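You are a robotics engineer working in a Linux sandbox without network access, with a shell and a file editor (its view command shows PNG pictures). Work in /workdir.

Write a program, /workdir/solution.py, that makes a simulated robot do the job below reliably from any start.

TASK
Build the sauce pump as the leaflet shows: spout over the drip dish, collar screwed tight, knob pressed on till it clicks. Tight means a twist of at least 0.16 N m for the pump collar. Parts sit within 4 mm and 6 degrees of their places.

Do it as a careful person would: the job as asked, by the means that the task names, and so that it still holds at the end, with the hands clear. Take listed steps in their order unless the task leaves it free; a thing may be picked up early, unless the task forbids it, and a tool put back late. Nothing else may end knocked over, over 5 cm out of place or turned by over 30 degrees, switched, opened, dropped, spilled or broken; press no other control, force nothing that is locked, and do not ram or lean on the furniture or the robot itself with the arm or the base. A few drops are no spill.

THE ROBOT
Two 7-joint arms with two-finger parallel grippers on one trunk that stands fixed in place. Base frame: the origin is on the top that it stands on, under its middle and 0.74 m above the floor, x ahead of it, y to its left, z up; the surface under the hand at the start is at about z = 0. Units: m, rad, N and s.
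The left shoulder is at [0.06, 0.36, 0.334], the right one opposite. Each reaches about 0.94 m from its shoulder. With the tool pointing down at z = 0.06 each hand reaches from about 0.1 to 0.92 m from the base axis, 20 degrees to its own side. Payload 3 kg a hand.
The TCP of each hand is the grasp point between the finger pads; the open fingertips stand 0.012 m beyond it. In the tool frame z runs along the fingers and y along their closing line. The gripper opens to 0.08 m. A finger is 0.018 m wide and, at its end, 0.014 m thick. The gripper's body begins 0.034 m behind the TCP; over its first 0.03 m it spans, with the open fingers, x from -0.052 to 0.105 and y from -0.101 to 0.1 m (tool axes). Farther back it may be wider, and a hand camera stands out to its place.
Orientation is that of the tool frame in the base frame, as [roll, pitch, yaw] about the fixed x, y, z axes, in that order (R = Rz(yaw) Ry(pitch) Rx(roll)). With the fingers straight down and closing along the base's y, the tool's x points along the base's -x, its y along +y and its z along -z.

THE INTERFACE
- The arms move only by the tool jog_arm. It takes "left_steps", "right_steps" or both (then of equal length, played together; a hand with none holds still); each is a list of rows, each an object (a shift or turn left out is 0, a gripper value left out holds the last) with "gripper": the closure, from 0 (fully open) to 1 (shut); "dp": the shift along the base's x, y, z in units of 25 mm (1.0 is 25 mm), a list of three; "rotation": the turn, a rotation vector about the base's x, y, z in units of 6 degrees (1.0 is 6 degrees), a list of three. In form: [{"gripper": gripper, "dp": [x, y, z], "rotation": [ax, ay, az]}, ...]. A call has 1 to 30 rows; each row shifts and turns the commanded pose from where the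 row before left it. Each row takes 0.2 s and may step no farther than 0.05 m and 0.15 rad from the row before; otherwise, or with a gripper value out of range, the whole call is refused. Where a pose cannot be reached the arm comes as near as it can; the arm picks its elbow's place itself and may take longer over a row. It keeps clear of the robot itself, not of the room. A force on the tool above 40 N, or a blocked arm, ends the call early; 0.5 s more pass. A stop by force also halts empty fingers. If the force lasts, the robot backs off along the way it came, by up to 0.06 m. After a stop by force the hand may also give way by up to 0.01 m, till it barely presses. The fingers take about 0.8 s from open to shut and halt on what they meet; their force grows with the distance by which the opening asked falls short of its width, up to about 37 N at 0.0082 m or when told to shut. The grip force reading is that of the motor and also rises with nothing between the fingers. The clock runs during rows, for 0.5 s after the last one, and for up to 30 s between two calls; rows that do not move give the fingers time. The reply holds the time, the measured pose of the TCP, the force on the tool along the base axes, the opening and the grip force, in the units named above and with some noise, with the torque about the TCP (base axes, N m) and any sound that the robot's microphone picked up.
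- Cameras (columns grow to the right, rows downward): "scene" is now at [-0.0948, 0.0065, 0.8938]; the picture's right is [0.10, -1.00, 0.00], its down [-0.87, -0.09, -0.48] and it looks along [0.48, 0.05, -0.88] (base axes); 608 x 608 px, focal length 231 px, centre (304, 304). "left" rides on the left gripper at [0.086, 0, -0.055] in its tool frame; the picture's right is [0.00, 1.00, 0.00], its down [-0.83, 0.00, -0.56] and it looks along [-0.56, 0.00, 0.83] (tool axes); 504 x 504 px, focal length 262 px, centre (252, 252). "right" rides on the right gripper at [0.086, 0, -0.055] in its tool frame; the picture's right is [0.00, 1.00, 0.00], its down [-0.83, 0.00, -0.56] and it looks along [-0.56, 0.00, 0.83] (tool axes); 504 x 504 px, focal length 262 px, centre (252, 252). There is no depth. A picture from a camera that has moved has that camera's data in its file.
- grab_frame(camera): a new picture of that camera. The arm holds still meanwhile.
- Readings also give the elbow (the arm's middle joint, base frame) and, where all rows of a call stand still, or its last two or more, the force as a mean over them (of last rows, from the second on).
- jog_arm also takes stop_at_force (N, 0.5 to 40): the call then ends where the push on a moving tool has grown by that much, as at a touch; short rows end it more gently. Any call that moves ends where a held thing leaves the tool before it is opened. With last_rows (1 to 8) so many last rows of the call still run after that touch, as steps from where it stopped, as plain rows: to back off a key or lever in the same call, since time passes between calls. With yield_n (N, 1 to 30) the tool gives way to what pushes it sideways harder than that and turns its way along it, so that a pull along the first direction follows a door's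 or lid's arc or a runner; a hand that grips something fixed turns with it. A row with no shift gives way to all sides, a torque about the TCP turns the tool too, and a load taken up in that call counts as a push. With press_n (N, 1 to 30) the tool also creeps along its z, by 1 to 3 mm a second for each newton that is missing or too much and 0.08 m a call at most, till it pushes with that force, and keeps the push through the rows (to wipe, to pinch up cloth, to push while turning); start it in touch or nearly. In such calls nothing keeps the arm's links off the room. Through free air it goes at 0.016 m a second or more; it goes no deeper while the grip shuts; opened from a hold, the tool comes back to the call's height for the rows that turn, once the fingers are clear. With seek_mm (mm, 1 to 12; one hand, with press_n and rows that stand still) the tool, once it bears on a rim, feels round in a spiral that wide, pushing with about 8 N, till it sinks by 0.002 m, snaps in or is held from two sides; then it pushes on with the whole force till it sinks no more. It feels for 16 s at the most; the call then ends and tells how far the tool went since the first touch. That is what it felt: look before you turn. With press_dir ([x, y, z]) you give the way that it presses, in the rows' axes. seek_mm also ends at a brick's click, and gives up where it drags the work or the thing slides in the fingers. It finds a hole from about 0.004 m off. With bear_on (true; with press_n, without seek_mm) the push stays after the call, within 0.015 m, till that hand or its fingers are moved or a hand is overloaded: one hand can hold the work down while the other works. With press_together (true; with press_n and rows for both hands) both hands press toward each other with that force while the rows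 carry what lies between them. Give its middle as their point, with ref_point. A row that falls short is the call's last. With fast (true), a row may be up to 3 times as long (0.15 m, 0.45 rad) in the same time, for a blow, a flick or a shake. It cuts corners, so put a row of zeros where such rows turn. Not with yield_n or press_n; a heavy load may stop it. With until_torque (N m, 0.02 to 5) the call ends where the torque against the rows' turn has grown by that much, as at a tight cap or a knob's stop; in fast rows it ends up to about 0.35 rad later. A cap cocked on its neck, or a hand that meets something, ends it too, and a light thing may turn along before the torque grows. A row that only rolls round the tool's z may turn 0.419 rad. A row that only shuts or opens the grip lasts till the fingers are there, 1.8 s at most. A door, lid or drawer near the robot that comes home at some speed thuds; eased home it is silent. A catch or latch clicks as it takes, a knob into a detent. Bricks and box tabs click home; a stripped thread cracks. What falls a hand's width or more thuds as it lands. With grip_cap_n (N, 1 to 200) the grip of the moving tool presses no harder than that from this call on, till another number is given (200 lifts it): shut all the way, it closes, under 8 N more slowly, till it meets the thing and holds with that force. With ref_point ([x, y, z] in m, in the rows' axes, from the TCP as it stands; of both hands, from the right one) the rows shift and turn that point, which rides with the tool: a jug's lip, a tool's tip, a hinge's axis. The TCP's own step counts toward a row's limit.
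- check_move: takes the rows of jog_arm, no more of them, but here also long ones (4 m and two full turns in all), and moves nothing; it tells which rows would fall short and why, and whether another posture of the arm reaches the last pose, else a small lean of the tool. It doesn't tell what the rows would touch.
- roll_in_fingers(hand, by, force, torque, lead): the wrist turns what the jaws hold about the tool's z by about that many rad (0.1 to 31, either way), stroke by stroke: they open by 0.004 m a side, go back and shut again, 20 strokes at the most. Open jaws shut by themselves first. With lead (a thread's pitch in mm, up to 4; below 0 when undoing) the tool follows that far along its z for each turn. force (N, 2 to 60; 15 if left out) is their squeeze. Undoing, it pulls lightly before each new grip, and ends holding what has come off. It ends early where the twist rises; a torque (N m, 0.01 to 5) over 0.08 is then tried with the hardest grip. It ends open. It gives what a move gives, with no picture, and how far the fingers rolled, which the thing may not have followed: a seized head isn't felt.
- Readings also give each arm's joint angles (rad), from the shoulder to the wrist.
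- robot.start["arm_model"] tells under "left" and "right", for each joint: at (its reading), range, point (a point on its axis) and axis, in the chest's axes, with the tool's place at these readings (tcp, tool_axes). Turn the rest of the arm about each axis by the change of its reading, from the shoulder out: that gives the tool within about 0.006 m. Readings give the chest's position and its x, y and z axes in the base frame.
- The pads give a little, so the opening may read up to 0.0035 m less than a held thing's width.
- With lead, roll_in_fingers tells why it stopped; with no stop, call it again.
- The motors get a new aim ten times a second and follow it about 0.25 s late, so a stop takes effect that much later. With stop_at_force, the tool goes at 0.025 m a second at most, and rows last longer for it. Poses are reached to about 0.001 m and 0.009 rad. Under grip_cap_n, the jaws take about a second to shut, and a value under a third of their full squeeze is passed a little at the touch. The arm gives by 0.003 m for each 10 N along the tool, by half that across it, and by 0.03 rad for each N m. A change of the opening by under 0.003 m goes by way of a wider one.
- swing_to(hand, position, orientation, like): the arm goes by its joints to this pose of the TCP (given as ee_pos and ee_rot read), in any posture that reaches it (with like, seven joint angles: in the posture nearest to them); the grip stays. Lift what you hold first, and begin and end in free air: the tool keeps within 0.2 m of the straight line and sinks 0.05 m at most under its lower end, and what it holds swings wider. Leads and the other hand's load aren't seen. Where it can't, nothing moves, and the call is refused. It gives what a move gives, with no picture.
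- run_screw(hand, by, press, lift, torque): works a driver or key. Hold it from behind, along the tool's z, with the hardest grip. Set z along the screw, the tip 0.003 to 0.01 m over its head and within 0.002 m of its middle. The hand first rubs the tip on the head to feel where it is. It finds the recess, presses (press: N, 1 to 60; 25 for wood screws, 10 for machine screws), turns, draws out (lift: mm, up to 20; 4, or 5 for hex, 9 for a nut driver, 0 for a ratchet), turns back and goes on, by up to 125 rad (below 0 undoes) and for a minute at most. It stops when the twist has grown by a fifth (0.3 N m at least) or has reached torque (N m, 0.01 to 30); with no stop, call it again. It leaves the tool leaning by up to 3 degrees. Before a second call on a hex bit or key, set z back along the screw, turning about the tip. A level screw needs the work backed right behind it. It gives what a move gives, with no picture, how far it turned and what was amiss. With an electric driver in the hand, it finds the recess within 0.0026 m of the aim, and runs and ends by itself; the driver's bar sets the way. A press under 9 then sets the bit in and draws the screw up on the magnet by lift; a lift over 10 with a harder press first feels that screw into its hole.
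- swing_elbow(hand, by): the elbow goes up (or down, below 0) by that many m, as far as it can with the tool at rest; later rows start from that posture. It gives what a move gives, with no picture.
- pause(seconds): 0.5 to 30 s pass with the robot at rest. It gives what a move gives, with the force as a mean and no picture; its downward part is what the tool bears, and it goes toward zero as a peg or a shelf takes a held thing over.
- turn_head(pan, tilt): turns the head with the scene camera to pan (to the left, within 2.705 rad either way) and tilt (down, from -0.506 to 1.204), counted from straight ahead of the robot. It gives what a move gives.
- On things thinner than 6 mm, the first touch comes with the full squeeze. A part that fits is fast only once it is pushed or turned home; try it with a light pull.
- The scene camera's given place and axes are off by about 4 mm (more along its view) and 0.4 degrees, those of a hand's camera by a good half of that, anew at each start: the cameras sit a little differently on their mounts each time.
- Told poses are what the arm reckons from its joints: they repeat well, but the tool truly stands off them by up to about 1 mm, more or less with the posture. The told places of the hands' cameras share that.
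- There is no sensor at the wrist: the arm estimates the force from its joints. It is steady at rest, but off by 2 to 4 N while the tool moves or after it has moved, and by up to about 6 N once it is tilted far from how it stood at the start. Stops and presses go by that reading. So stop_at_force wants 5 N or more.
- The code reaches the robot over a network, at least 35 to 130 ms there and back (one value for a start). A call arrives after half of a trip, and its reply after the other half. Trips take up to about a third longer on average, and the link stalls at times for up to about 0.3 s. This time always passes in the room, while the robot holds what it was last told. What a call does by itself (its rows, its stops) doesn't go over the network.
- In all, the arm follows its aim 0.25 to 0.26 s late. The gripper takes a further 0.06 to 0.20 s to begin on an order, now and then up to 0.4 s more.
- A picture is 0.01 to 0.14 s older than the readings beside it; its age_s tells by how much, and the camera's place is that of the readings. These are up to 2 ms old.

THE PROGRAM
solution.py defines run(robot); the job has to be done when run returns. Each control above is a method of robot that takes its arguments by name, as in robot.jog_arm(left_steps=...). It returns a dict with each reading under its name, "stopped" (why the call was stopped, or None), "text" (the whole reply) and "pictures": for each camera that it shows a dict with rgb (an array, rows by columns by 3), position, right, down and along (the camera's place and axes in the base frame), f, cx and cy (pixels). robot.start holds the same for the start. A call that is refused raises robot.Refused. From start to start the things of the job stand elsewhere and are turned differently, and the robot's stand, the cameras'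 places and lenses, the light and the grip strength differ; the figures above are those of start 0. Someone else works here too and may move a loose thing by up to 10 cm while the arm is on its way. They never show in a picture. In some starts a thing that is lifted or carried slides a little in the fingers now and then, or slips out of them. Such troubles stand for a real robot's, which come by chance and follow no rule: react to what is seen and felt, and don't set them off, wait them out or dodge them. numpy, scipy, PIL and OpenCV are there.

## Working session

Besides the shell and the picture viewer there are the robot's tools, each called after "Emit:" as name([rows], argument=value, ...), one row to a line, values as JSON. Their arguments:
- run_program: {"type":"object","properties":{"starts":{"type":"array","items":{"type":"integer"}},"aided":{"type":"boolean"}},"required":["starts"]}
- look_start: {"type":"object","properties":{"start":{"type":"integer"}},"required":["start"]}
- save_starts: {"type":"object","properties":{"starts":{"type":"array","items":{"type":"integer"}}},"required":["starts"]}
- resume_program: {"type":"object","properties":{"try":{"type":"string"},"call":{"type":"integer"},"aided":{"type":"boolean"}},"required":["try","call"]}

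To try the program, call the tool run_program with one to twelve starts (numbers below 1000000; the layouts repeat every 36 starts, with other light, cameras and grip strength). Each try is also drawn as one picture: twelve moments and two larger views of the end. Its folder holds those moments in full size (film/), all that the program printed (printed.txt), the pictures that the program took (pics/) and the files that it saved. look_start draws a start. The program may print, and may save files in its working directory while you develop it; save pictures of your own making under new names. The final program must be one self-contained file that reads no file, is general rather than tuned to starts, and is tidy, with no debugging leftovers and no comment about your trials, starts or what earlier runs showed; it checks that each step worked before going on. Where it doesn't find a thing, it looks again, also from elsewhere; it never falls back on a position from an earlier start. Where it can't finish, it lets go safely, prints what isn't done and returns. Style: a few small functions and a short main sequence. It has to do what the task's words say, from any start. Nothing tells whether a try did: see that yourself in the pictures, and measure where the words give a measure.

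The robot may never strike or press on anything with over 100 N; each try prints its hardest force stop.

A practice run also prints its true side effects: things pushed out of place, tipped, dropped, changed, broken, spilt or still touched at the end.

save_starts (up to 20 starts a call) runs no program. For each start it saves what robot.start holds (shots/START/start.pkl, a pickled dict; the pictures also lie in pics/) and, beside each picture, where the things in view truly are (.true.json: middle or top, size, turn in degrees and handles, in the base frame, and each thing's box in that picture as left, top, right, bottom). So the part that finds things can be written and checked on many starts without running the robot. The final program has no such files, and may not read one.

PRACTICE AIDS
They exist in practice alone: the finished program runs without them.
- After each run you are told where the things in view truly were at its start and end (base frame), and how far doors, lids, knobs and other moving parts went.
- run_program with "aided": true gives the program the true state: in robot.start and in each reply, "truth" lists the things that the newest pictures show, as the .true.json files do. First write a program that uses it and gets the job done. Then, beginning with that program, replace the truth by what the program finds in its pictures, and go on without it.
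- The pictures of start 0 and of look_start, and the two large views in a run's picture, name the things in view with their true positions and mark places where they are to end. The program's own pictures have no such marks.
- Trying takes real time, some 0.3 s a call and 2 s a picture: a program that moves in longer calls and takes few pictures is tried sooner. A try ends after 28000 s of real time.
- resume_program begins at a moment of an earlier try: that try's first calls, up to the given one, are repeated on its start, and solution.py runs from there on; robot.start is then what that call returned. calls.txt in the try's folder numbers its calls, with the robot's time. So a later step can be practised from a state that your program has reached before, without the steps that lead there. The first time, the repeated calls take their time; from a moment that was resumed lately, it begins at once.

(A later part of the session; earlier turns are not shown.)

View /workdir/runs/002_start1/pics/000_scene.png

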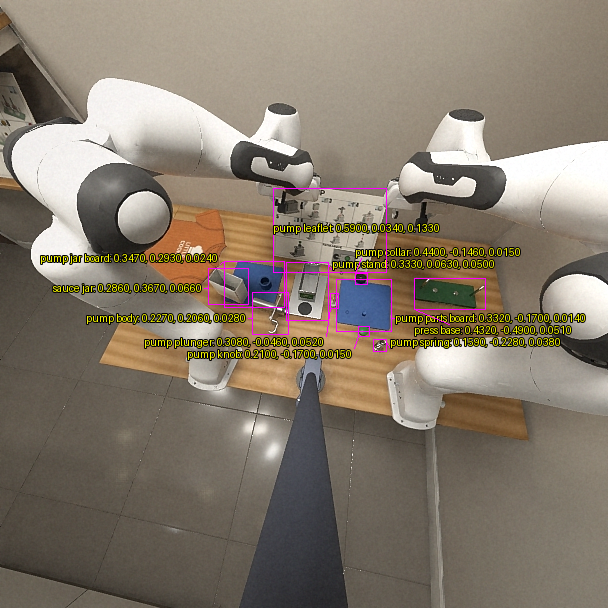

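```bash
cd /workdir; cat > tab.py <<'E'
import json,pickle
names=None
from collections import defaultdict
D=defaultdict(list)
for i in range(36):
    t=json.load(open(f'shots/{i}/pics/000_scene.true.json'))
    for th in t['things']:
        D[th['name']].append((i,th))
for n,l in D.items():
    print('==',n,len(l))
    for i,th in l:
        print(i,th['centre'],th['size'],th['yaw'],th['tilt'],th['foot_top_z'],{k:v for k,v in th.items() if k not in('name','centre','size','yaw','tilt','foot_top_z','box')} or '', '' if 'box' in th else 'NOBOX')
E
python3 tab.py
```

```text
== pump stand 36
0 [0.277, 0.069, 0.05] [0.14, 0.2, 0.1] -101.0 0 [0.0, 0.1]  
1 [0.333, 0.063, 0.05] [0.14, 0.2, 0.1] -91.0 0 [0.0, 0.1]  
2 [0.324, 0.063, 0.05] [0.14, 0.2, 0.1] -83.0 0 [0.0, 0.1]  
3 [0.242, 0.005, 0.05] [0.14, 0.2, 0.1] -105.0 0 [0.0, 0.1]  
4 [0.322, 0.06, 0.05] [0.14, 0.2, 0.1] -90.0 0 [0.0, 0.1]  
5 [0.311, 0.071, 0.05] [0.14, 0.2, 0.1] 79.0 0 [0.0, 0.1]  
6 [0.322, 0.06, 0.05] [0.14, 0.2, 0.1] -90.0 0 [0.0, 0.1]  
7 [0.313, 0.085, 0.05] [0.14, 0.2, 0.1] -88.0 0 [0.0, 0.1]  
8 [0.329, -0.049, 0.05] [0.14, 0.2, 0.1] -89.0 0 [0.0, 0.1]  
9 [0.322, -0.04, 0.05] [0.14, 0.2, 0.1] -90.0 0 [0.0, 0.1]  
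10 [0.201, 0.022, 0.05] [0.14, 0.2, 0.1] 101.0 0 [0.0, 0.1]  
11 [0.326, 0.141, 0.05] [0.14, 0.2, 0.1] -92.0 0 [0.0, 0.1]  
12 [0.249, 0.077, 0.05] [0.14, 0.2, 0.1] 88.0 0 [0.0, 0.1]  
13 [0.349, -0.019, 0.05] [0.14, 0.2, 0.1] 91.0 0 [0.0, 0.1]  
14 [0.304, 0.156, 0.05] [0.14, 0.2, 0.1] -85.0 0 [0.0, 0.1]  
15 [0.322, 0.026, 0.05] [0.14, 0.2, 0.1] 93.0 0 [0.0, 0.1]  
16 [0.336, 0.107, 0.05] [0.14, 0.2, 0.1] -91.0 0 [0.0, 0.1]  
17 [0.316, 0.095, 0.05] [0.14, 0.2, 0.1] 90.0 0 [0.0, 0.1]  
18 [0.286, 0.026, 0.05] [0.14, 0.2, 0.1] -92.0 0 [0.0, 0.1]  
19 [0.318, 0.167, 0.05] [0.14, 0.2, 0.1] -100.0 0 [0.0, 0.1]  
20 [0.261, 0.059, 0.05] [0.14, 0.2, 0.1] 84.0 0 [0.0, 0.1]  
21 [0.362, -0.035, 0.05] [0.14, 0.2, 0.1] 85.0 0 [0.0, 0.1]  
22 [0.307, 0.089, 0.05] [0.14, 0.2, 0.1] -94.0 0 [0.0, 0.1]  
23 [0.322, 0.06, 0.05] [0.14, 0.2, 0.1] -90.0 0 [0.0, 0.1]  
24 [0.265, 0.013, 0.05] [0.14, 0.2, 0.1] -108.0 0 [0.0, 0.1]  
25 [0.254, 0.072, 0.05] [0.14, 0.2, 0.1] 90.0 0 [0.0, 0.1]  
26 [0.206, 0.049, 0.05] [0.14, 0.2, 0.1] -93.0 0 [0.0, 0.1]  
27 [0.329, 0.051, 0.05] [0.14, 0.2, 0.1] -86.0 0 [0.0, 0.1]  
28 [0.26, -0.048, 0.05] [0.14, 0.2, 0.1] 96.0 0 [0.0, 0.1]  
29 [0.222, 0.11, 0.05] [0.14, 0.2, 0.1] -90.0 0 [0.0, 0.1]  
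30 [0.32, 0.066, 0.05] [0.14, 0.2, 0.1] -84.0 0 [0.0, 0.1]  
31 [0.281, 0.14, 0.05] [0.14, 0.2, 0.1] 102.0 0 [0.0, 0.1]  
32 [0.257, 0.041, 0.05] [0.14, 0.2, 0.1] 86.0 0 [0.0, 0.1]  
33 [0.307, 0.021, 0.05] [0.14, 0.2, 0.1] -96.0 0 [0.0, 0.1]  
34 [0.307, 0.051, 0.05] [0.14, 0.2, 0.1] -89.0 0 [0.0, 0.1]  
35 [0.243, -0.008, 0.05] [0.14, 0.2, 0.1] 86.0 0 [0.0, 0.1]  
== sauce jar 36
0 [0.463, 0.425, 0.061] [0.058, 0.12, 0.115] -96.0 9 [0.0, 0.122]  
1 [0.286, 0.367, 0.066] [0.058, 0.12, 0.115] 164.0 0 [0.008, 0.123]  
2 [0.44, 0.37, 0.066] [0.058, 0.12, 0.115] -75.0 0 [0.008, 0.123]  
3 [0.234, 0.213, 0.066] [0.058, 0.12, 0.115] 167.0 0 [0.008, 0.123]  
4 [0.29, 0.361, 0.066] [0.058, 0.12, 0.115] -163.0 0 [0.008, 0.123]  
5 [0.232, 0.366, 0.066] [0.058, 0.12, 0.115] 164.0 0 [0.008, 0.123]  
6 [0.28, 0.366, 0.066] [0.058, 0.12, 0.115] 109.0 0 [0.008, 0.123]  
7 [0.409, 0.386, 0.066] [0.058, 0.12, 0.115] 88.0 0 [0.008, 0.123]  
8 [0.382, 0.284, 0.066] [0.058, 0.12, 0.115] -91.0 0 [0.008, 0.123]  
9 [0.301, 0.322, 0.062] [0.058, 0.12, 0.115] 92.0 12 [0.0, 0.124]  
10 [0.237, 0.36, 0.064] [0.058, 0.12, 0.115] 65.0 8 [0.0, 0.128]  
11 [0.311, 0.464, 0.066] [0.058, 0.12, 0.115] 107.0 0 [0.008, 0.123]  
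12 [0.203, 0.428, 0.066] [0.058, 0.12, 0.115] 167.0 0 [0.008, 0.123]  
13 [0.377, 0.259, 0.066] [0.058, 0.12, 0.115] -114.0 0 [0.008, 0.123]  
14 [0.245, 0.418, 0.066] [0.058, 0.12, 0.115] -79.0 0 [0.008, 0.123]  
15 [0.296, 0.42, 0.062] [0.058, 0.12, 0.115] -72.0 7 [0.0, 0.125]  
16 [0.269, 0.458, 0.064] [0.058, 0.12, 0.115] 54.0 7 [0.0, 0.129]  
17 [0.363, 0.349, 0.066] [0.058, 0.12, 0.115] 177.0 0 [0.008, 0.123]  
18 [0.294, 0.372, 0.066] [0.058, 0.12, 0.115] -171.0 0 [0.008, 0.123]  
19 [0.368, 0.474, 0.066] [0.058, 0.12, 0.115] 171.0 0 [0.008, 0.123]  
20 [0.328, 0.363, 0.066] [0.058, 0.12, 0.115] -159.0 0 [0.008, 0.123]  
21 [0.349, 0.31, 0.064] [0.058, 0.12, 0.115] 51.0 7 [0.0, 0.129]  
22 [0.253, 0.399, 0.066] [0.058, 0.12, 0.115] 35.0 0 [0.008, 0.123]  
23 [0.344, 0.375, 0.066] [0.058, 0.12, 0.115] -117.0 0 [0.008, 0.123]  
24 [0.382, 0.306, 0.066] [0.058, 0.12, 0.115] 29.0 0 [0.008, 0.123]  
25 [0.281, 0.341, 0.066] [0.058, 0.12, 0.115] -123.0 0 [0.008, 0.123]  
26 [0.301, 0.405, 0.065] [0.058, 0.12, 0.115] -53.0 8 [0.0, 0.13]  
27 [0.331, 0.393, 0.066] [0.058, 0.12, 0.115] -111.0 0 [0.008, 0.123]  
28 [0.326, 0.283, 0.066] [0.058, 0.12, 0.115] 141.0 0 [0.008, 0.123]  
29 [0.281, 0.442, 0.066] [0.058, 0.12, 0.115] -122.0 0 [0.008, 0.123]  
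30 [0.271, 0.486, 0.031] [0.058, 0.12, 0.115] -94.0 86 [-0.002, 0.063]  
31 [0.379, 0.472, 0.066] [0.058, 0.12, 0.115] -92.0 0 [0.008, 0.123]  
32 [0.413, 0.358, 0.064] [0.058, 0.12, 0.115] -75.0 10 [0.0, 0.128]  
33 [0.388, 0.316, 0.066] [0.058, 0.12, 0.115] 9.0 0 [0.008, 0.123]  
34 [0.335, 0.373, 0.066] [0.058, 0.12, 0.115] -93.0 0 [0.008, 0.123]  
35 [0.272, 0.277, 0.066] [0.058, 0.12, 0.115] 38.0 0 [0.008, 0.123]  
== pump body 36
0 [0.271, 0.215, 0.03] [0.058, 0.166, 0.14] 125.0 79 [-0.012, 0.072]  
1 [0.227, 0.206, 0.028] [0.058, 0.166, 0.14] -80.0 87 [-0.006, 0.062]  
2 [0.269, 0.247, 0.033] [0.058, 0.166, 0.14] 94.0 83 [-0.005, 0.07]  
3 [0.429, 0.086, 0.025] [0.058, 0.166, 0.14] 171.0 83 [-0.012, 0.062]  
4 [0.403, 0.245, 0.033] [0.058, 0.166, 0.14] -81.0 83 [-0.004, 0.07]  
5 [0.261, 0.24, 0.078] [0.058, 0.166, 0.14] -90.0 0 [0.008, 0.148]  
6 [0.266, 0.242, 0.032] [0.058, 0.166, 0.14] 79.0 81 [-0.008, 0.071]  
7 [0.311, 0.24, 0.078] [0.058, 0.166, 0.14] -90.0 0 [0.008, 0.148]  
8 [0.371, 0.157, 0.033] [0.058, 0.166, 0.14] -37.0 83 [-0.004, 0.07]  
9 [0.264, 0.142, 0.034] [0.058, 0.166, 0.14] 110.0 84 [-0.011, 0.08]  
10 [0.261, 0.19, 0.078] [0.058, 0.166, 0.14] -90.0 0 [0.008, 0.148]  
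11 [0.356, 0.305, 0.028] [0.058, 0.166, 0.14] -96.0 88 [-0.004, 0.059]  
12 [0.371, 0.228, 0.031] [0.058, 0.166, 0.14] 133.0 79 [-0.019, 0.081]  
13 [0.266, 0.152, 0.028] [0.058, 0.166, 0.14] -84.0 88 [-0.004, 0.059]  
14 [0.262, 0.306, 0.03] [0.058, 0.166, 0.14] -22.0 84 [-0.016, 0.075]  
15 [0.319, 0.269, 0.033] [0.058, 0.166, 0.14] 90.0 83 [-0.004, 0.07]  
16 [0.283, 0.268, 0.03] [0.058, 0.166, 0.14] 115.0 79 [-0.011, 0.072]  
17 [0.163, 0.205, 0.03] [0.058, 0.166, 0.14] 67.0 80 [-0.017, 0.076]  
18 [0.311, 0.24, 0.078] [0.058, 0.166, 0.14] -90.0 0 [0.008, 0.148]  
19 [0.269, 0.446, 0.032] [0.058, 0.166, 0.14] -101.0 82 [-0.006, 0.07]  
20 [0.261, 0.24, 0.078] [0.058, 0.166, 0.14] -90.0 0 [0.008, 0.148]  
21 [0.401, 0.125, 0.031] [0.058, 0.166, 0.14] -113.0 80 [-0.009, 0.071]  
22 [0.261, 0.29, 0.078] [0.058, 0.166, 0.14] -90.0 0 [0.008, 0.148]  
23 [0.248, 0.212, 0.028] [0.058, 0.166, 0.14] -96.0 88 [-0.004, 0.059]  
24 [0.311, 0.19, 0.078] [0.058, 0.166, 0.14] -90.0 0 [0.008, 0.148]  
25 [0.311, 0.24, 0.078] [0.058, 0.166, 0.14] -90.0 0 [0.008, 0.148]  
26 [0.252, 0.217, 0.078] [0.058, 0.166, 0.14] -58.0 0 [0.008, 0.148]  
27 [0.292, 0.248, 0.033] [0.058, 0.166, 0.14] 123.0 83 [-0.005, 0.07]  
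28 [0.388, 0.134, 0.033] [0.058, 0.166, 0.14] -108.0 83 [-0.004, 0.07]  
29 [0.267, 0.237, 0.028] [0.058, 0.166, 0.14] -67.0 87 [-0.007, 0.063]  
30 [0.412, 0.366, 0.028] [0.058, 0.166, 0.14] 73.0 88 [-0.004, 0.059]  
31 [0.318, 0.293, 0.03] [0.058, 0.166, 0.14] 159.0 79 [-0.012, 0.072]  
32 [0.381, 0.204, 0.078] [0.058, 0.166, 0.14] 57.0 0 [0.008, 0.148]  
33 [0.292, 0.273, 0.033] [0.058, 0.166, 0.14] 170.0 83 [-0.004, 0.07]  
34 [0.287, 0.231, 0.033] [0.058, 0.166, 0.14] 162.0 83 [-0.004, 0.07]  
35 [0.201, 0.119, 0.035] [0.058, 0.166, 0.14] 94.0 87 [0.003, 0.068]  
== pump spring 36
0 [0.436, 0.01, 0.038] [0.026, 0.026, 0.075] -114.0 0 [0.0, 0.075]  
1 [0.159, -0.228, 0.038] [0.026, 0.026, 0.075] 80.0 0 [0.0, 0.075]  
2 [0.172, -0.22, 0.038] [0.026, 0.026, 0.075] 169.0 0 [0.0, 0.075]  
3 [0.414, -0.049, 0.038] [0.026, 0.026, 0.075] -135.0 0 [0.0, 0.075]  
4 [0.208, -0.254, 0.038] [0.026, 0.026, 0.075] -50.0 0 [0.0, 0.075]  
5 [0.426, -0.249, 0.038] [0.026, 0.026, 0.075] -51.0 0 [0.0, 0.075]  
6 [0.336, -0.042, 0.038] [0.026, 0.026, 0.075] 74.0 0 [0.0, 0.075]  
7 [0.411, -0.126, 0.046] [0.026, 0.026, 0.075] 99.0 0 [0.008, 0.083]  
8 [0.452, -0.347, 0.038] [0.026, 0.026, 0.075] 47.0 0 [0.0, 0.075]  
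9 [0.218, -0.261, 0.038] [0.026, 0.026, 0.075] 35.0 0 [0.0, 0.075]  
10 [0.401, -0.369, 0.012] [0.026, 0.026, 0.075] -171.0 90 [-0.003, 0.028]  
11 [0.218, -0.199, 0.038] [0.026, 0.026, 0.075] 157.0 0 [0.0, 0.075]  
12 [0.317, -0.273, 0.038] [0.026, 0.026, 0.075] 77.0 0 [0.0, 0.075]  
13 [0.47, -0.228, 0.012] [0.026, 0.026, 0.075] 94.0 90 [-0.003, 0.028]  
14 [0.218, -0.193, 0.038] [0.026, 0.026, 0.075] 131.0 0 [0.0, 0.075]  
15 [0.359, 0.136, 0.038] [0.026, 0.026, 0.075] -50.0 0 [0.0, 0.075]  
16 [0.395, -0.15, 0.046] [0.026, 0.026, 0.075] -95.0 0 [0.008, 0.083]  
17 [0.289, -0.305, 0.038] [0.026, 0.026, 0.075] 147.0 0 [0.0, 0.075]  
18 [0.358, -0.146, 0.046] [0.026, 0.026, 0.075] -93.0 0 [0.008, 0.083]  
19 [0.366, -0.155, 0.046] [0.026, 0.026, 0.075] -43.0 0 [0.008, 0.083]  
20 [0.144, -0.074, 0.012] [0.026, 0.026, 0.075] 90.0 90 [-0.003, 0.028]  
21 [0.413, -0.425, 0.012] [0.026, 0.026, 0.075] -180.0 90 [-0.006, 0.031]  
22 [0.177, -0.267, 0.038] [0.026, 0.026, 0.075] 134.0 0 [0.0, 0.075]  
23 [0.184, -0.089, 0.012] [0.026, 0.026, 0.075] 85.0 90 [-0.003, 0.028]  
24 [0.331, -0.4, 0.038] [0.026, 0.026, 0.075] -178.0 0 [0.0, 0.075]  
25 [0.46, -0.152, 0.038] [0.026, 0.026, 0.075] -77.0 0 [0.0, 0.075]  
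26 [0.386, -0.219, 0.038] [0.026, 0.026, 0.075] 25.0 0 [0.0, 0.075]  
27 [0.394, -0.148, 0.046] [0.026, 0.026, 0.075] -2.0 0 [0.008, 0.083]  
28 [0.243, -0.428, 0.012] [0.026, 0.026, 0.075] -178.0 90 [-0.006, 0.031]  
29 [0.068, -0.158, 0.038] [0.026, 0.026, 0.075] 22.0 0 [0.0, 0.075]  
30 [0.398, -0.018, 0.022] [0.026, 0.026, 0.075] -98.0 75 [0.0, 0.045]  
31 [0.4, 0.017, 0.046] [0.026, 0.026, 0.075] 61.0 0 [0.008, 0.083]  
32 [0.229, -0.434, 0.012] [0.026, 0.026, 0.075] 3.0 90 [-0.003, 0.028]  
33 [0.343, -0.208, 0.046] [0.026, 0.026, 0.075] 95.0 0 [0.008, 0.083]  
34 [0.155, -0.08, 0.038] [0.026, 0.026, 0.075] -134.0 0 [0.0, 0.075]  
35 [0.233, -0.354, 0.046] [0.026, 0.026, 0.075] 113.0 0 [0.008, 0.083]  
== pump plunger 36
0 [0.506, -0.274, 0.01] [0.028, 0.028, 0.104] 85.0 96 [-0.015, 0.035]  
1 [0.308, -0.046, 0.052] [0.028, 0.028, 0.104] 59.0 0 [0.0, 0.104]  
2 [0.324, -0.094, 0.06] [0.028, 0.028, 0.104] 18.0 0 [0.008, 0.112]  
3 [0.345, -0.228, 0.06] [0.028, 0.028, 0.104] -99.0 0 [0.008, 0.112]  
4 [0.385, -0.333, 0.052] [0.028, 0.028, 0.104] -95.0 0 [0.0, 0.104]  
5 [0.158, -0.23, 0.052] [0.028, 0.028, 0.104] 63.0 0 [0.0, 0.104]  
6 [0.397, -0.152, 0.06] [0.028, 0.028, 0.104] -159.0 0 [0.008, 0.112]  
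7 [0.181, -0.273, 0.052] [0.028, 0.028, 0.104] 146.0 0 [0.0, 0.104]  
8 [0.21, -0.325, 0.052] [0.028, 0.028, 0.104] -50.0 0 [0.0, 0.104]  
9 [0.334, -0.367, 0.06] [0.028, 0.028, 0.104] 101.0 0 [0.008, 0.112]  
10 [0.298, -0.316, 0.06] [0.028, 0.028, 0.104] 72.0 0 [0.008, 0.112]  
11 [0.148, -0.009, 0.052] [0.028, 0.028, 0.104] 45.0 0 [0.0, 0.104]  
12 [0.425, -0.177, 0.052] [0.028, 0.028, 0.104] -29.0 0 [0.0, 0.104]  
13 [0.429, -0.158, 0.06] [0.028, 0.028, 0.104] -90.0 0 [0.008, 0.112]  
14 [0.272, -0.251, 0.01] [0.028, 0.028, 0.104] -2.0 96 [-0.012, 0.032]  
15 [0.473, -0.233, 0.052] [0.028, 0.028, 0.104] 60.0 0 [0.0, 0.104]  
16 [0.337, -0.29, 0.052] [0.028, 0.028, 0.104] 20.0 0 [0.0, 0.104]  
17 [0.166, -0.014, 0.052] [0.028, 0.028, 0.104] 108.0 0 [0.0, 0.104]  
18 [0.485, -0.114, 0.033] [0.028, 0.028, 0.104] 121.0 66 [-0.006, 0.071]  
19 [0.31, -0.259, 0.052] [0.028, 0.028, 0.104] 11.0 0 [0.0, 0.104]  
20 [0.165, -0.282, 0.052] [0.028, 0.028, 0.104] 13.0 0 [0.0, 0.104]  
21 [0.404, -0.176, 0.06] [0.028, 0.028, 0.104] 78.0 0 [0.008, 0.112]  
22 [0.421, -0.132, 0.052] [0.028, 0.028, 0.104] 12.0 0 [0.0, 0.104]  
23 [0.465, 0.029, 0.052] [0.028, 0.028, 0.104] 102.0 0 [0.0, 0.104]  
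24 [0.371, -0.391, 0.01] [0.028, 0.028, 0.104] -4.0 96 [-0.015, 0.035]  
25 [0.456, -0.222, 0.052] [0.028, 0.028, 0.104] 118.0 0 [0.0, 0.104]  
26 [0.215, -0.175, 0.06] [0.028, 0.028, 0.104] 36.0 0 [0.008, 0.112]  
27 [0.381, -0.33, 0.052] [0.028, 0.028, 0.104] -159.0 0 [0.0, 0.104]  
28 [0.336, -0.242, 0.06] [0.028, 0.028, 0.104] 151.0 0 [0.008, 0.112]  
29 [0.253, -0.277, 0.052] [0.028, 0.028, 0.104] 174.0 0 [0.0, 0.104]  
30 [0.235, -0.353, 0.01] [0.028, 0.028, 0.104] 6.0 96 [-0.015, 0.035]  
31 [0.45, 0.216, 0.052] [0.028, 0.028, 0.104] -118.0 0 [0.0, 0.104]  
32 [0.277, -0.397, 0.01] [0.028, 0.028, 0.104] -142.0 96 [-0.012, 0.032]  
33 [0.11, -0.188, 0.052] [0.028, 0.028, 0.104] -116.0 0 [0.0, 0.104]  
34 [0.454, 0.015, 0.052] [0.028, 0.028, 0.104] 3.0 0 [0.0, 0.104]  
35 [0.207, -0.12, 0.052] [0.028, 0.028, 0.104] 122.0 0 [0.0, 0.104]  
== pump collar 36
0 [0.312, -0.297, 0.013] [0.046, 0.046, 0.018] 84.0 11 [0.0, 0.027]  
1 [0.44, -0.146, 0.015] [0.046, 0.046, 0.018] 17.0 16 [-0.002, 0.031]  
2 [0.395, -0.088, 0.017] [0.046, 0.046, 0.018] -151.0 0 [0.008, 0.026]  
3 [0.167, -0.167, 0.009] [0.046, 0.046, 0.018] 76.0 0 [0.0, 0.018]  
4 [0.211, -0.195, 0.013] [0.046, 0.046, 0.018] 6.0 11 [0.0, 0.027]  
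5 [0.177, -0.145, 0.016] [0.046, 0.046, 0.018] -99.0 19 [-0.001, 0.033]  
6 [0.248, -0.298, 0.009] [0.046, 0.046, 0.018] -48.0 0 [0.0, 0.018]  
7 [0.137, -0.205, 0.009] [0.046, 0.046, 0.018] -14.0 0 [0.0, 0.018]  
8 [0.212, -0.204, 0.013] [0.046, 0.046, 0.018] -144.0 11 [-0.002, 0.028]  
9 [0.424, -0.275, 0.017] [0.046, 0.046, 0.018] -171.0 0 [0.008, 0.026]  
10 [0.36, -0.036, 0.009] [0.046, 0.046, 0.018] 6.0 0 [0.0, 0.018]  
11 [0.316, 0.002, 0.017] [0.046, 0.046, 0.018] -45.0 0 [0.008, 0.026]  
12 [0.165, -0.075, 0.014] [0.046, 0.046, 0.018] -94.0 12 [0.0, 0.027]  
13 [0.365, -0.34, 0.014] [0.046, 0.046, 0.018] 127.0 13 [-0.002, 0.03]  
14 [0.413, 0.009, 0.017] [0.046, 0.046, 0.018] -132.0 0 [0.008, 0.026]  
15 [0.44, -0.088, 0.015] [0.046, 0.046, 0.018] 99.0 17 [-0.001, 0.031]  
16 [0.157, -0.097, 0.009] [0.046, 0.046, 0.018] 18.0 0 [0.0, 0.018]  
17 [0.38, -0.315, 0.009] [0.046, 0.046, 0.018] 172.0 0 [0.0, 0.018]  
18 [0.212, -0.267, 0.013] [0.046, 0.046, 0.018] 163.0 11 [-0.001, 0.028]  
19 [0.082, -0.124, 0.009] [0.046, 0.046, 0.018] -108.0 0 [0.0, 0.018]  
20 [0.424, -0.192, 0.009] [0.046, 0.046, 0.018] -73.0 0 [0.0, 0.018]  
21 [0.424, -0.254, 0.017] [0.046, 0.046, 0.018] 79.0 0 [0.008, 0.026]  
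22 [0.392, -0.06, 0.015] [0.046, 0.046, 0.018] -36.0 15 [-0.002, 0.032]  
23 [0.333, -0.183, 0.017] [0.046, 0.046, 0.018] 130.0 0 [0.008, 0.026]  
24 [0.442, -0.057, 0.009] [0.046, 0.046, 0.018] -167.0 0 [0.0, 0.018]  
25 [0.343, -0.14, 0.017] [0.046, 0.046, 0.018] -173.0 0 [0.008, 0.026]  
26 [0.277, -0.07, 0.017] [0.046, 0.046, 0.018] 170.0 0 [0.008, 0.026]  
27 [0.231, -0.225, 0.016] [0.046, 0.046, 0.018] -4.0 18 [0.0, 0.031]  
28 [0.467, -0.296, 0.009] [0.046, 0.046, 0.018] 86.0 0 [0.0, 0.018]  
29 [0.157, -0.248, 0.009] [0.046, 0.046, 0.018] -180.0 0 [0.0, 0.018]  
30 [0.303, -0.061, 0.016] [0.046, 0.046, 0.018] 102.0 20 [-0.002, 0.034]  
31 [0.234, -0.193, 0.013] [0.046, 0.046, 0.018] -55.0 11 [-0.002, 0.028]  
32 [0.164, -0.238, 0.009] [0.046, 0.046, 0.018] 93.0 0 [0.0, 0.018]  
33 [0.432, -0.26, 0.009] [0.046, 0.046, 0.018] -151.0 0 [0.0, 0.018]  
34 [0.291, -0.351, 0.009] [0.046, 0.046, 0.018] -154.0 0 [0.0, 0.018]  
35 [0.081, -0.223, 0.009] [0.046, 0.046, 0.018] 27.0 0 [0.0, 0.018]  
== pump knob 36
0 [0.165, -0.099, 0.015] [0.038, 0.038, 0.029] -46.0 0 [0.0, 0.029]  
1 [0.21, -0.17, 0.015] [0.038, 0.038, 0.029] -46.0 0 [0.0, 0.029]  
2 [0.496, -0.22, 0.015] [0.038, 0.038, 0.029] 60.0 180 [0.0, 0.029]  
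3 [0.421, -0.139, 0.023] [0.038, 0.038, 0.029] 25.0 0 [0.008, 0.037]  
4 [0.285, -0.084, 0.023] [0.038, 0.038, 0.029] 66.0 0 [0.008, 0.037]  
5 [0.346, -0.304, 0.015] [0.038, 0.038, 0.029] 18.0 0 [0.0, 0.029]  
6 [0.21, -0.209, 0.015] [0.038, 0.038, 0.029] 113.0 0 [0.0, 0.029]  
7 [0.37, -0.204, 0.023] [0.038, 0.038, 0.029] -59.0 0 [0.008, 0.037]  
8 [0.4, -0.152, 0.016] [0.038, 0.038, 0.029] 161.0 62 [-0.014, 0.046]  
9 [0.393, -0.451, 0.015] [0.038, 0.038, 0.029] -79.0 180 [0.0, 0.029]  
10 [0.382, -0.103, 0.016] [0.038, 0.038, 0.029] 139.0 62 [-0.014, 0.046]  
11 [0.455, 0.023, 0.015] [0.038, 0.038, 0.029] 104.0 0 [0.0, 0.029]  
12 [0.289, -0.13, 0.023] [0.038, 0.038, 0.029] -178.0 0 [0.008, 0.037]  
13 [0.33, -0.186, 0.023] [0.038, 0.038, 0.029] -54.0 0 [0.008, 0.037]  
14 [0.332, -0.247, 0.015] [0.038, 0.038, 0.029] 10.0 0 [0.0, 0.029]  
15 [0.27, -0.086, 0.023] [0.038, 0.038, 0.029] 170.0 0 [0.008, 0.037]  
16 [0.351, -0.002, 0.016] [0.038, 0.038, 0.029] -31.0 62 [-0.014, 0.046]  
17 [0.053, -0.22, 0.015] [0.038, 0.038, 0.029] 33.0 0 [0.0, 0.029]  
18 [0.332, -0.281, 0.023] [0.038, 0.038, 0.029] -109.0 0 [0.008, 0.037]  
19 [0.345, 0.032, 0.023] [0.038, 0.038, 0.029] 178.0 0 [0.008, 0.037]  
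20 [0.309, -0.18, 0.023] [0.038, 0.038, 0.029] -147.0 0 [0.008, 0.037]  
21 [0.486, -0.322, 0.015] [0.038, 0.038, 0.029] 16.0 0 [0.0, 0.029]  
22 [0.047, -0.079, 0.015] [0.038, 0.038, 0.029] 71.0 0 [0.0, 0.029]  
23 [0.409, -0.321, 0.015] [0.038, 0.038, 0.029] 78.0 0 [0.0, 0.029]  
24 [0.162, -0.138, 0.015] [0.038, 0.038, 0.029] -23.0 0 [0.0, 0.029]  
25 [0.167, -0.148, 0.015] [0.038, 0.038, 0.029] -22.0 0 [0.0, 0.029]  
26 [0.108, -0.168, 0.015] [0.038, 0.038, 0.029] -156.0 0 [0.0, 0.029]  
27 [0.339, -0.233, 0.023] [0.038, 0.038, 0.029] 40.0 0 [0.008, 0.037]  
28 [0.382, -0.413, 0.015] [0.038, 0.038, 0.029] 146.0 0 [0.0, 0.029]  
29 [0.241, -0.191, 0.023] [0.038, 0.038, 0.029] -69.0 0 [0.008, 0.037]  
30 [0.28, -0.211, 0.023] [0.038, 0.038, 0.029] -131.0 0 [0.008, 0.037]  
31 [0.479, -0.109, 0.015] [0.038, 0.038, 0.029] -49.0 0 [0.0, 0.029]  
32 [0.391, -0.319, 0.023] [0.038, 0.038, 0.029] -109.0 0 [0.008, 0.037]  
33 [0.299, -0.303, 0.023] [0.038, 0.038, 0.029] -137.0 0 [0.008, 0.037]  
34 [0.448, -0.278, 0.016] [0.038, 0.038, 0.029] -114.0 59 [-0.013, 0.045]  
35 [0.321, -0.432, 0.015] [0.038, 0.038, 0.029] -171.0 0 [0.0, 0.029]  
== pump leaflet 36
0 [0.588, 0.108, 0.133] [0.42, 0.193, 0.265] -85.0 0 [0.0, 0.265]  
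1 [0.59, 0.034, 0.133] [0.42, 0.193, 0.265] -92.0 0 [0.0, 0.265]  
2 [0.603, 0.04, 0.133] [0.42, 0.193, 0.265] -94.0 0 [0.0, 0.265]  
3 [0.592, 0.01, 0.133] [0.42, 0.193, 0.265] -90.0 0 [0.0, 0.265]  
4 [0.593, 0.078, 0.133] [0.42, 0.193, 0.265] -90.0 0 [0.0, 0.265]  
5 [0.555, 0.074, 0.133] [0.42, 0.193, 0.265] -90.0 0 [0.0, 0.265]  
6 [0.601, -0.035, 0.133] [0.42, 0.193, 0.265] -90.0 0 [0.0, 0.265]  
7 [0.592, 0.115, 0.133] [0.42, 0.193, 0.265] -93.0 0 [0.0, 0.265]  
8 [0.61, -0.024, 0.133] [0.42, 0.193, 0.265] -92.0 0 [0.0, 0.265]  
9 [0.589, -0.107, 0.133] [0.42, 0.193, 0.265] -89.0 0 [0.0, 0.265]  
10 [0.557, -0.044, 0.133] [0.42, 0.193, 0.265] -93.0 0 [0.0, 0.265]  
11 [0.596, 0.202, 0.133] [0.42, 0.193, 0.265] -89.0 0 [0.0, 0.265]  
12 [0.548, 0.096, 0.133] [0.42, 0.193, 0.265] -91.0 0 [0.0, 0.265]  
13 [0.605, 0.082, 0.133] [0.42, 0.193, 0.265] -90.0 0 [0.0, 0.265]  
14 [0.604, 0.113, 0.133] [0.42, 0.193, 0.265] -87.0 0 [0.0, 0.265]  
15 [0.618, 0.053, 0.133] [0.42, 0.193, 0.265] -89.0 0 [0.0, 0.265]  
16 [0.582, 0.04, 0.133] [0.42, 0.193, 0.265] -95.0 0 [0.0, 0.265]  
17 [0.562, 0.135, 0.133] [0.42, 0.193, 0.265] -88.0 0 [0.0, 0.265]  
18 [0.603, -0.039, 0.133] [0.42, 0.193, 0.265] -90.0 0 [0.0, 0.265]  
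19 [0.588, 0.264, 0.133] [0.42, 0.193, 0.265] -90.0 0 [0.0, 0.265]  
20 [0.553, 0.154, 0.133] [0.42, 0.193, 0.265] -93.0 0 [0.0, 0.265]  
21 [0.611, 0.006, 0.133] [0.42, 0.193, 0.265] -92.0 0 [0.0, 0.265]  
22 [0.562, 0.093, 0.133] [0.42, 0.193, 0.265] -91.0 0 [0.0, 0.265]  
23 [0.606, 0.128, 0.133] [0.42, 0.193, 0.265] -87.0 0 [0.0, 0.265]  
24 [0.588, -0.09, 0.133] [0.42, 0.193, 0.265] -91.0 0 [0.0, 0.265]  
25 [0.595, 0.07, 0.133] [0.42, 0.193, 0.265] -90.0 0 [0.0, 0.265]  
26 [0.513, 0.06, 0.133] [0.42, 0.193, 0.265] -92.0 0 [0.0, 0.265]  
27 [0.583, -0.006, 0.133] [0.42, 0.193, 0.265] -87.0 0 [0.0, 0.265]  
28 [0.607, -0.048, 0.133] [0.42, 0.193, 0.265] -91.0 0 [0.0, 0.265]  
29 [0.506, 0.04, 0.133] [0.42, 0.193, 0.265] -88.0 0 [0.0, 0.265]  
30 [0.605, 0.029, 0.133] [0.42, 0.193, 0.265] -94.0 0 [0.0, 0.265]  
31 [0.592, 0.178, 0.133] [0.42, 0.193, 0.265] -90.0 0 [0.0, 0.265]  
32 [0.588, 0.052, 0.133] [0.42, 0.193, 0.265] -93.0 0 [0.0, 0.265]  
33 [0.553, 0.108, 0.133] [0.42, 0.193, 0.265] -87.0 0 [0.0, 0.265]  
34 [0.584, 0.032, 0.133] [0.42, 0.193, 0.265] -91.0 0 [0.0, 0.265]  
35 [0.533, -0.131, 0.133] [0.42, 0.193, 0.265] -90.0 0 [0.0, 0.265]  
== pump parts board 33
0 [0.332, -0.17, 0.014] [0.21, 0.2, 0.028] -90.0 0 [0.0, 0.028]  
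1 [0.332, -0.17, 0.014] [0.21, 0.2, 0.028] -90.0 0 [0.0, 0.028]  
2 [0.332, -0.17, 0.014] [0.21, 0.2, 0.028] -90.0 0 [0.0, 0.028]  
3 [0.342, -0.226, 0.014] [0.21, 0.2, 0.028] -92.0 0 [0.0, 0.028]  
4 [0.332, -0.17, 0.014] [0.21, 0.2, 0.028] -90.0 0 [0.0, 0.028]  
5 [0.282, -0.17, 0.014] [0.21, 0.2, 0.028] -90.0 0 [0.0, 0.028]  
6 [0.332, -0.17, 0.014] [0.21, 0.2, 0.028] -90.0 0 [0.0, 0.028]  
7 [0.351, -0.195, 0.014] [0.21, 0.2, 0.028] -95.0 0 [0.0, 0.028]  
8 [0.332, -0.27, 0.014] [0.21, 0.2, 0.028] -90.0 0 [0.0, 0.028]  
9 [0.332, -0.27, 0.014] [0.21, 0.2, 0.028] -90.0 0 [0.0, 0.028]  
10 [0.282, -0.22, 0.014] [0.21, 0.2, 0.028] -90.0 0 [0.0, 0.028]  
11 [0.332, -0.07, 0.014] [0.21, 0.2, 0.028] -90.0 0 [0.0, 0.028]  
13 [0.332, -0.22, 0.014] [0.21, 0.2, 0.028] -90.0 0 [0.0, 0.028]  
14 [0.332, -0.07, 0.014] [0.21, 0.2, 0.028] -90.0 0 [0.0, 0.028]  
15 [0.332, -0.17, 0.014] [0.21, 0.2, 0.028] -90.0 0 [0.0, 0.028]  
16 [0.332, -0.12, 0.014] [0.21, 0.2, 0.028] -90.0 0 [0.0, 0.028]  
17 [0.282, -0.17, 0.014] [0.21, 0.2, 0.028] -90.0 0 [0.0, 0.028]  
18 [0.332, -0.192, 0.014] [0.21, 0.2, 0.028] -90.0 0 [0.0, 0.028]  
19 [0.332, -0.07, 0.014] [0.21, 0.2, 0.028] -90.0 0 [0.0, 0.028]  
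21 [0.332, -0.27, 0.014] [0.21, 0.2, 0.028] -90.0 0 [0.0, 0.028]  
22 [0.282, -0.12, 0.014] [0.21, 0.2, 0.028] -90.0 0 [0.0, 0.028]  
23 [0.332, -0.17, 0.014] [0.21, 0.2, 0.028] -90.0 0 [0.0, 0.028]  
24 [0.332, -0.22, 0.014] [0.21, 0.2, 0.028] -90.0 0 [0.0, 0.028]  
25 [0.332, -0.17, 0.014] [0.21, 0.2, 0.028] -90.0 0 [0.0, 0.028]  
26 [0.232, -0.17, 0.014] [0.21, 0.2, 0.028] -90.0 0 [0.0, 0.028]  
27 [0.341, -0.161, 0.014] [0.21, 0.2, 0.028] -94.0 0 [0.0, 0.028]  
28 [0.332, -0.27, 0.014] [0.21, 0.2, 0.028] -90.0 0 [0.0, 0.028]  
30 [0.332, -0.17, 0.014] [0.21, 0.2, 0.028] -90.0 0 [0.0, 0.028]  
31 [0.332, -0.07, 0.014] [0.21, 0.2, 0.028] -90.0 0 [0.0, 0.028]  
32 [0.332, -0.22, 0.014] [0.21, 0.2, 0.028] -90.0 0 [0.0, 0.028]  
33 [0.282, -0.22, 0.014] [0.21, 0.2, 0.028] -90.0 0 [0.0, 0.028]  
34 [0.332, -0.17, 0.014] [0.21, 0.2, 0.028] -90.0 0 [0.0, 0.028]  
35 [0.282, -0.27, 0.014] [0.21, 0.2, 0.028] -90.0 0 [0.0, 0.028]  
== pump jar board 32
0 [0.332, 0.29, 0.024] [0.21, 0.2, 0.048] -90.0 0 [0.0, 0.048]  
1 [0.347, 0.293, 0.024] [0.21, 0.2, 0.048] -91.0 0 [0.0, 0.048]  
2 [0.347, 0.288, 0.024] [0.21, 0.2, 0.048] -92.0 0 [0.0, 0.048]  
3 [0.332, 0.24, 0.024] [0.21, 0.2, 0.048] -90.0 0 [0.0, 0.048]  
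4 [0.332, 0.29, 0.024] [0.21, 0.2, 0.048] -90.0 0 [0.0, 0.048]  
5 [0.282, 0.29, 0.024] [0.21, 0.2, 0.048] -90.0 0 [0.0, 0.048]  
6 [0.348, 0.291, 0.024] [0.21, 0.2, 0.048] -93.0 0 [0.0, 0.048]  
7 [0.332, 0.29, 0.024] [0.21, 0.2, 0.048] -90.0 0 [0.0, 0.048]  
8 [0.332, 0.19, 0.024] [0.21, 0.2, 0.048] -90.0 0 [0.0, 0.048]  
9 [0.329, 0.19, 0.024] [0.21, 0.2, 0.048] -91.0 0 [0.0, 0.048]  
11 [0.338, 0.391, 0.024] [0.21, 0.2, 0.048] -98.0 0 [0.0, 0.048]  
12 [0.282, 0.34, 0.024] [0.21, 0.2, 0.048] -90.0 0 [0.0, 0.048]  
13 [0.332, 0.24, 0.024] [0.21, 0.2, 0.048] -90.0 0 [0.0, 0.048]  
14 [0.332, 0.391, 0.024] [0.21, 0.2, 0.048] -90.0 0 [0.0, 0.048]  
15 [0.345, 0.286, 0.024] [0.21, 0.2, 0.048] -87.0 0 [0.0, 0.048]  
16 [0.332, 0.34, 0.024] [0.21, 0.2, 0.048] -90.0 0 [0.0, 0.048]  
17 [0.282, 0.29, 0.024] [0.21, 0.2, 0.048] -90.0 0 [0.0, 0.048]  
18 [0.332, 0.29, 0.024] [0.21, 0.2, 0.048] -90.0 0 [0.0, 0.048]  
19 [0.332, 0.39, 0.024] [0.21, 0.2, 0.048] -90.0 0 [0.0, 0.048]  
20 [0.282, 0.29, 0.024] [0.21, 0.2, 0.048] -90.0 0 [0.0, 0.048]  
21 [0.332, 0.19, 0.024] [0.21, 0.2, 0.048] -90.0 0 [0.0, 0.048]  
22 [0.282, 0.34, 0.024] [0.21, 0.2, 0.048] -90.0 0 [0.0, 0.048]  
23 [0.332, 0.29, 0.024] [0.21, 0.2, 0.048] -90.0 0 [0.0, 0.048]  
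24 [0.332, 0.24, 0.024] [0.21, 0.2, 0.048] -90.0 0 [0.0, 0.048]  
25 [0.332, 0.29, 0.024] [0.21, 0.2, 0.048] -90.0 0 [0.0, 0.048]  
26 [0.232, 0.29, 0.024] [0.21, 0.2, 0.048] -90.0 0 [0.0, 0.048]  
27 [0.332, 0.29, 0.024] [0.21, 0.2, 0.048] -90.0 0 [0.0, 0.048]  
28 [0.332, 0.19, 0.024] [0.21, 0.2, 0.048] -90.0 0 [0.0, 0.048]  
30 [0.332, 0.29, 0.024] [0.21, 0.2, 0.048] -90.0 0 [0.0, 0.048]  
31 [0.332, 0.39, 0.024] [0.21, 0.2, 0.048] -90.0 0 [0.0, 0.048]  
33 [0.296, 0.239, 0.024] [0.21, 0.2, 0.048] -85.0 0 [0.0, 0.048]  
34 [0.332, 0.29, 0.024] [0.21, 0.2, 0.048] -90.0 0 [0.0, 0.048]  
== valve ball 10
1 [0.458, -0.064, 0.008] [0.016, 0.016, 0.016] -149.0 0 [0.0, 0.016]  NOBOX
3 [0.336, -0.329, 0.016] [0.016, 0.016, 0.016] 81.0 0 [0.008, 0.024]  NOBOX
4 [0.451, 0.04, 0.008] [0.016, 0.016, 0.016] 169.0 0 [0.0, 0.016]  NOBOX
7 [0.399, -0.032, 0.008] [0.016, 0.016, 0.016] -126.0 0 [0.0, 0.016]  NOBOX
25 [0.417, 0.124, 0.008] [0.016, 0.016, 0.016] -179.0 0 [0.0, 0.016]  NOBOX
27 [0.38, -0.101, 0.016] [0.016, 0.016, 0.016] -163.0 0 [0.008, 0.024]  NOBOX
28 [0.252, -0.152, 0.008] [0.016, 0.016, 0.016] 99.0 0 [0.0, 0.016]  NOBOX
30 [0.457, -0.004, 0.008] [0.016, 0.016, 0.016] 122.0 0 [0.0, 0.016]  NOBOX
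32 [0.464, -0.246, 0.008] [0.016, 0.016, 0.016] -5.0 0 [0.0, 0.016]  NOBOX
34 [0.39, -0.104, 0.016] [0.016, 0.016, 0.016] 115.0 0 [0.008, 0.024]  NOBOX
== press base 24
1 [0.432, -0.49, 0.051] [0.24, 0.1, 0.102] -90.0 0 [0.0, 0.102]  
2 [0.432, -0.49, 0.051] [0.24, 0.1, 0.102] -90.0 0 [0.0, 0.102]  
3 [0.432, -0.54, 0.051] [0.24, 0.1, 0.102] -90.0 0 [0.0, 0.102]  
4 [0.432, -0.49, 0.051] [0.24, 0.1, 0.102] -90.0 0 [0.0, 0.102]  
5 [0.382, -0.49, 0.051] [0.24, 0.1, 0.102] -90.0 0 [0.0, 0.102]  
6 [0.432, -0.49, 0.051] [0.24, 0.1, 0.102] -90.0 0 [0.0, 0.102]  
7 [0.432, -0.49, 0.051] [0.24, 0.1, 0.102] -90.0 0 [0.0, 0.102]  
8 [0.432, -0.59, 0.051] [0.24, 0.1, 0.102] -90.0 0 [0.0, 0.102]  
9 [0.432, -0.59, 0.051] [0.24, 0.1, 0.102] -90.0 0 [0.0, 0.102]  
12 [0.382, -0.44, 0.051] [0.24, 0.1, 0.102] -90.0 0 [0.0, 0.102]  
13 [0.432, -0.54, 0.051] [0.24, 0.1, 0.102] -90.0 0 [0.0, 0.102]  
17 [0.382, -0.49, 0.051] [0.24, 0.1, 0.102] -90.0 0 [0.0, 0.102]  
18 [0.432, -0.49, 0.051] [0.24, 0.1, 0.102] -90.0 0 [0.0, 0.102]  
21 [0.432, -0.59, 0.051] [0.24, 0.1, 0.102] -90.0 0 [0.0, 0.102]  
22 [0.382, -0.44, 0.051] [0.24, 0.1, 0.102] -90.0 0 [0.0, 0.102]  
23 [0.432, -0.49, 0.051] [0.24, 0.1, 0.102] -90.0 0 [0.0, 0.102]  
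24 [0.432, -0.54, 0.051] [0.24, 0.1, 0.102] -90.0 0 [0.0, 0.102]  
27 [0.432, -0.49, 0.051] [0.24, 0.1, 0.102] -90.0 0 [0.0, 0.102]  
28 [0.432, -0.59, 0.051] [0.24, 0.1, 0.102] -90.0 0 [0.0, 0.102]  
29 [0.332, -0.44, 0.051] [0.24, 0.1, 0.102] -90.0 0 [0.0, 0.102]  
31 [0.432, -0.39, 0.051] [0.24, 0.1, 0.102] -90.0 0 [0.0, 0.102]  
32 [0.432, -0.54, 0.051] [0.24, 0.1, 0.102] -90.0 0 [0.0, 0.102]  
34 [0.432, -0.49, 0.051] [0.24, 0.1, 0.102] -90.0 0 [0.0, 0.102]  
35 [0.382, -0.59, 0.051] [0.24, 0.1, 0.102] -90.0 0 [0.0, 0.102]  
```

```bash
cd /workdir; mkdir -p v; cat > mont.py <<'E'
import pickle,cv2,numpy as np
def proj(c,P):
    d=np.asarray(P)-np.array(c['position'])
    z=d@np.array(c['along'])
    return np.stack([c['cx']+c['f']*(d@np.array(c['right']))/z,c['cy']+c['f']*(d@np.array(c['down']))/z],-1)
def ortho(c,x0,x1,y0,y1,z,res):
    xs=np.arange(x1,x0,-res);ys=np.arange(y1,y0,-res)
    X,Y=np.meshgrid(xs,ys,indexing='ij')
    uv=proj(c,np.stack([X,Y,X*0+z],-1)).astype(np.float32)
    return cv2.remap(c['rgb'],uv[...,0]-.5,uv[...,1]-.5,cv2.INTER_CUBIC)
if __name__=='__main__':
  for g in range(4):
    ims=[]
    for i in range(g*9,g*9+9):
        s=pickle.load(open(f'shots/{i}/start.pkl','rb'))
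        im=ortho(s['pictures']['scene'],0.05,0.75,-.55,.6,0,0.0018)
        cv2.putText(im,str(i),(5,25),0,1,(255,255,0),2)
        ims.append(im)
    M=np.vstack([np.hstack(ims[k*3:k*3+3]) for k in range(3)])
    cv2.imwrite(f'v/m{g}.png',M[...,::-1])
E
python3 mont.py
```

```text
(no output)
```

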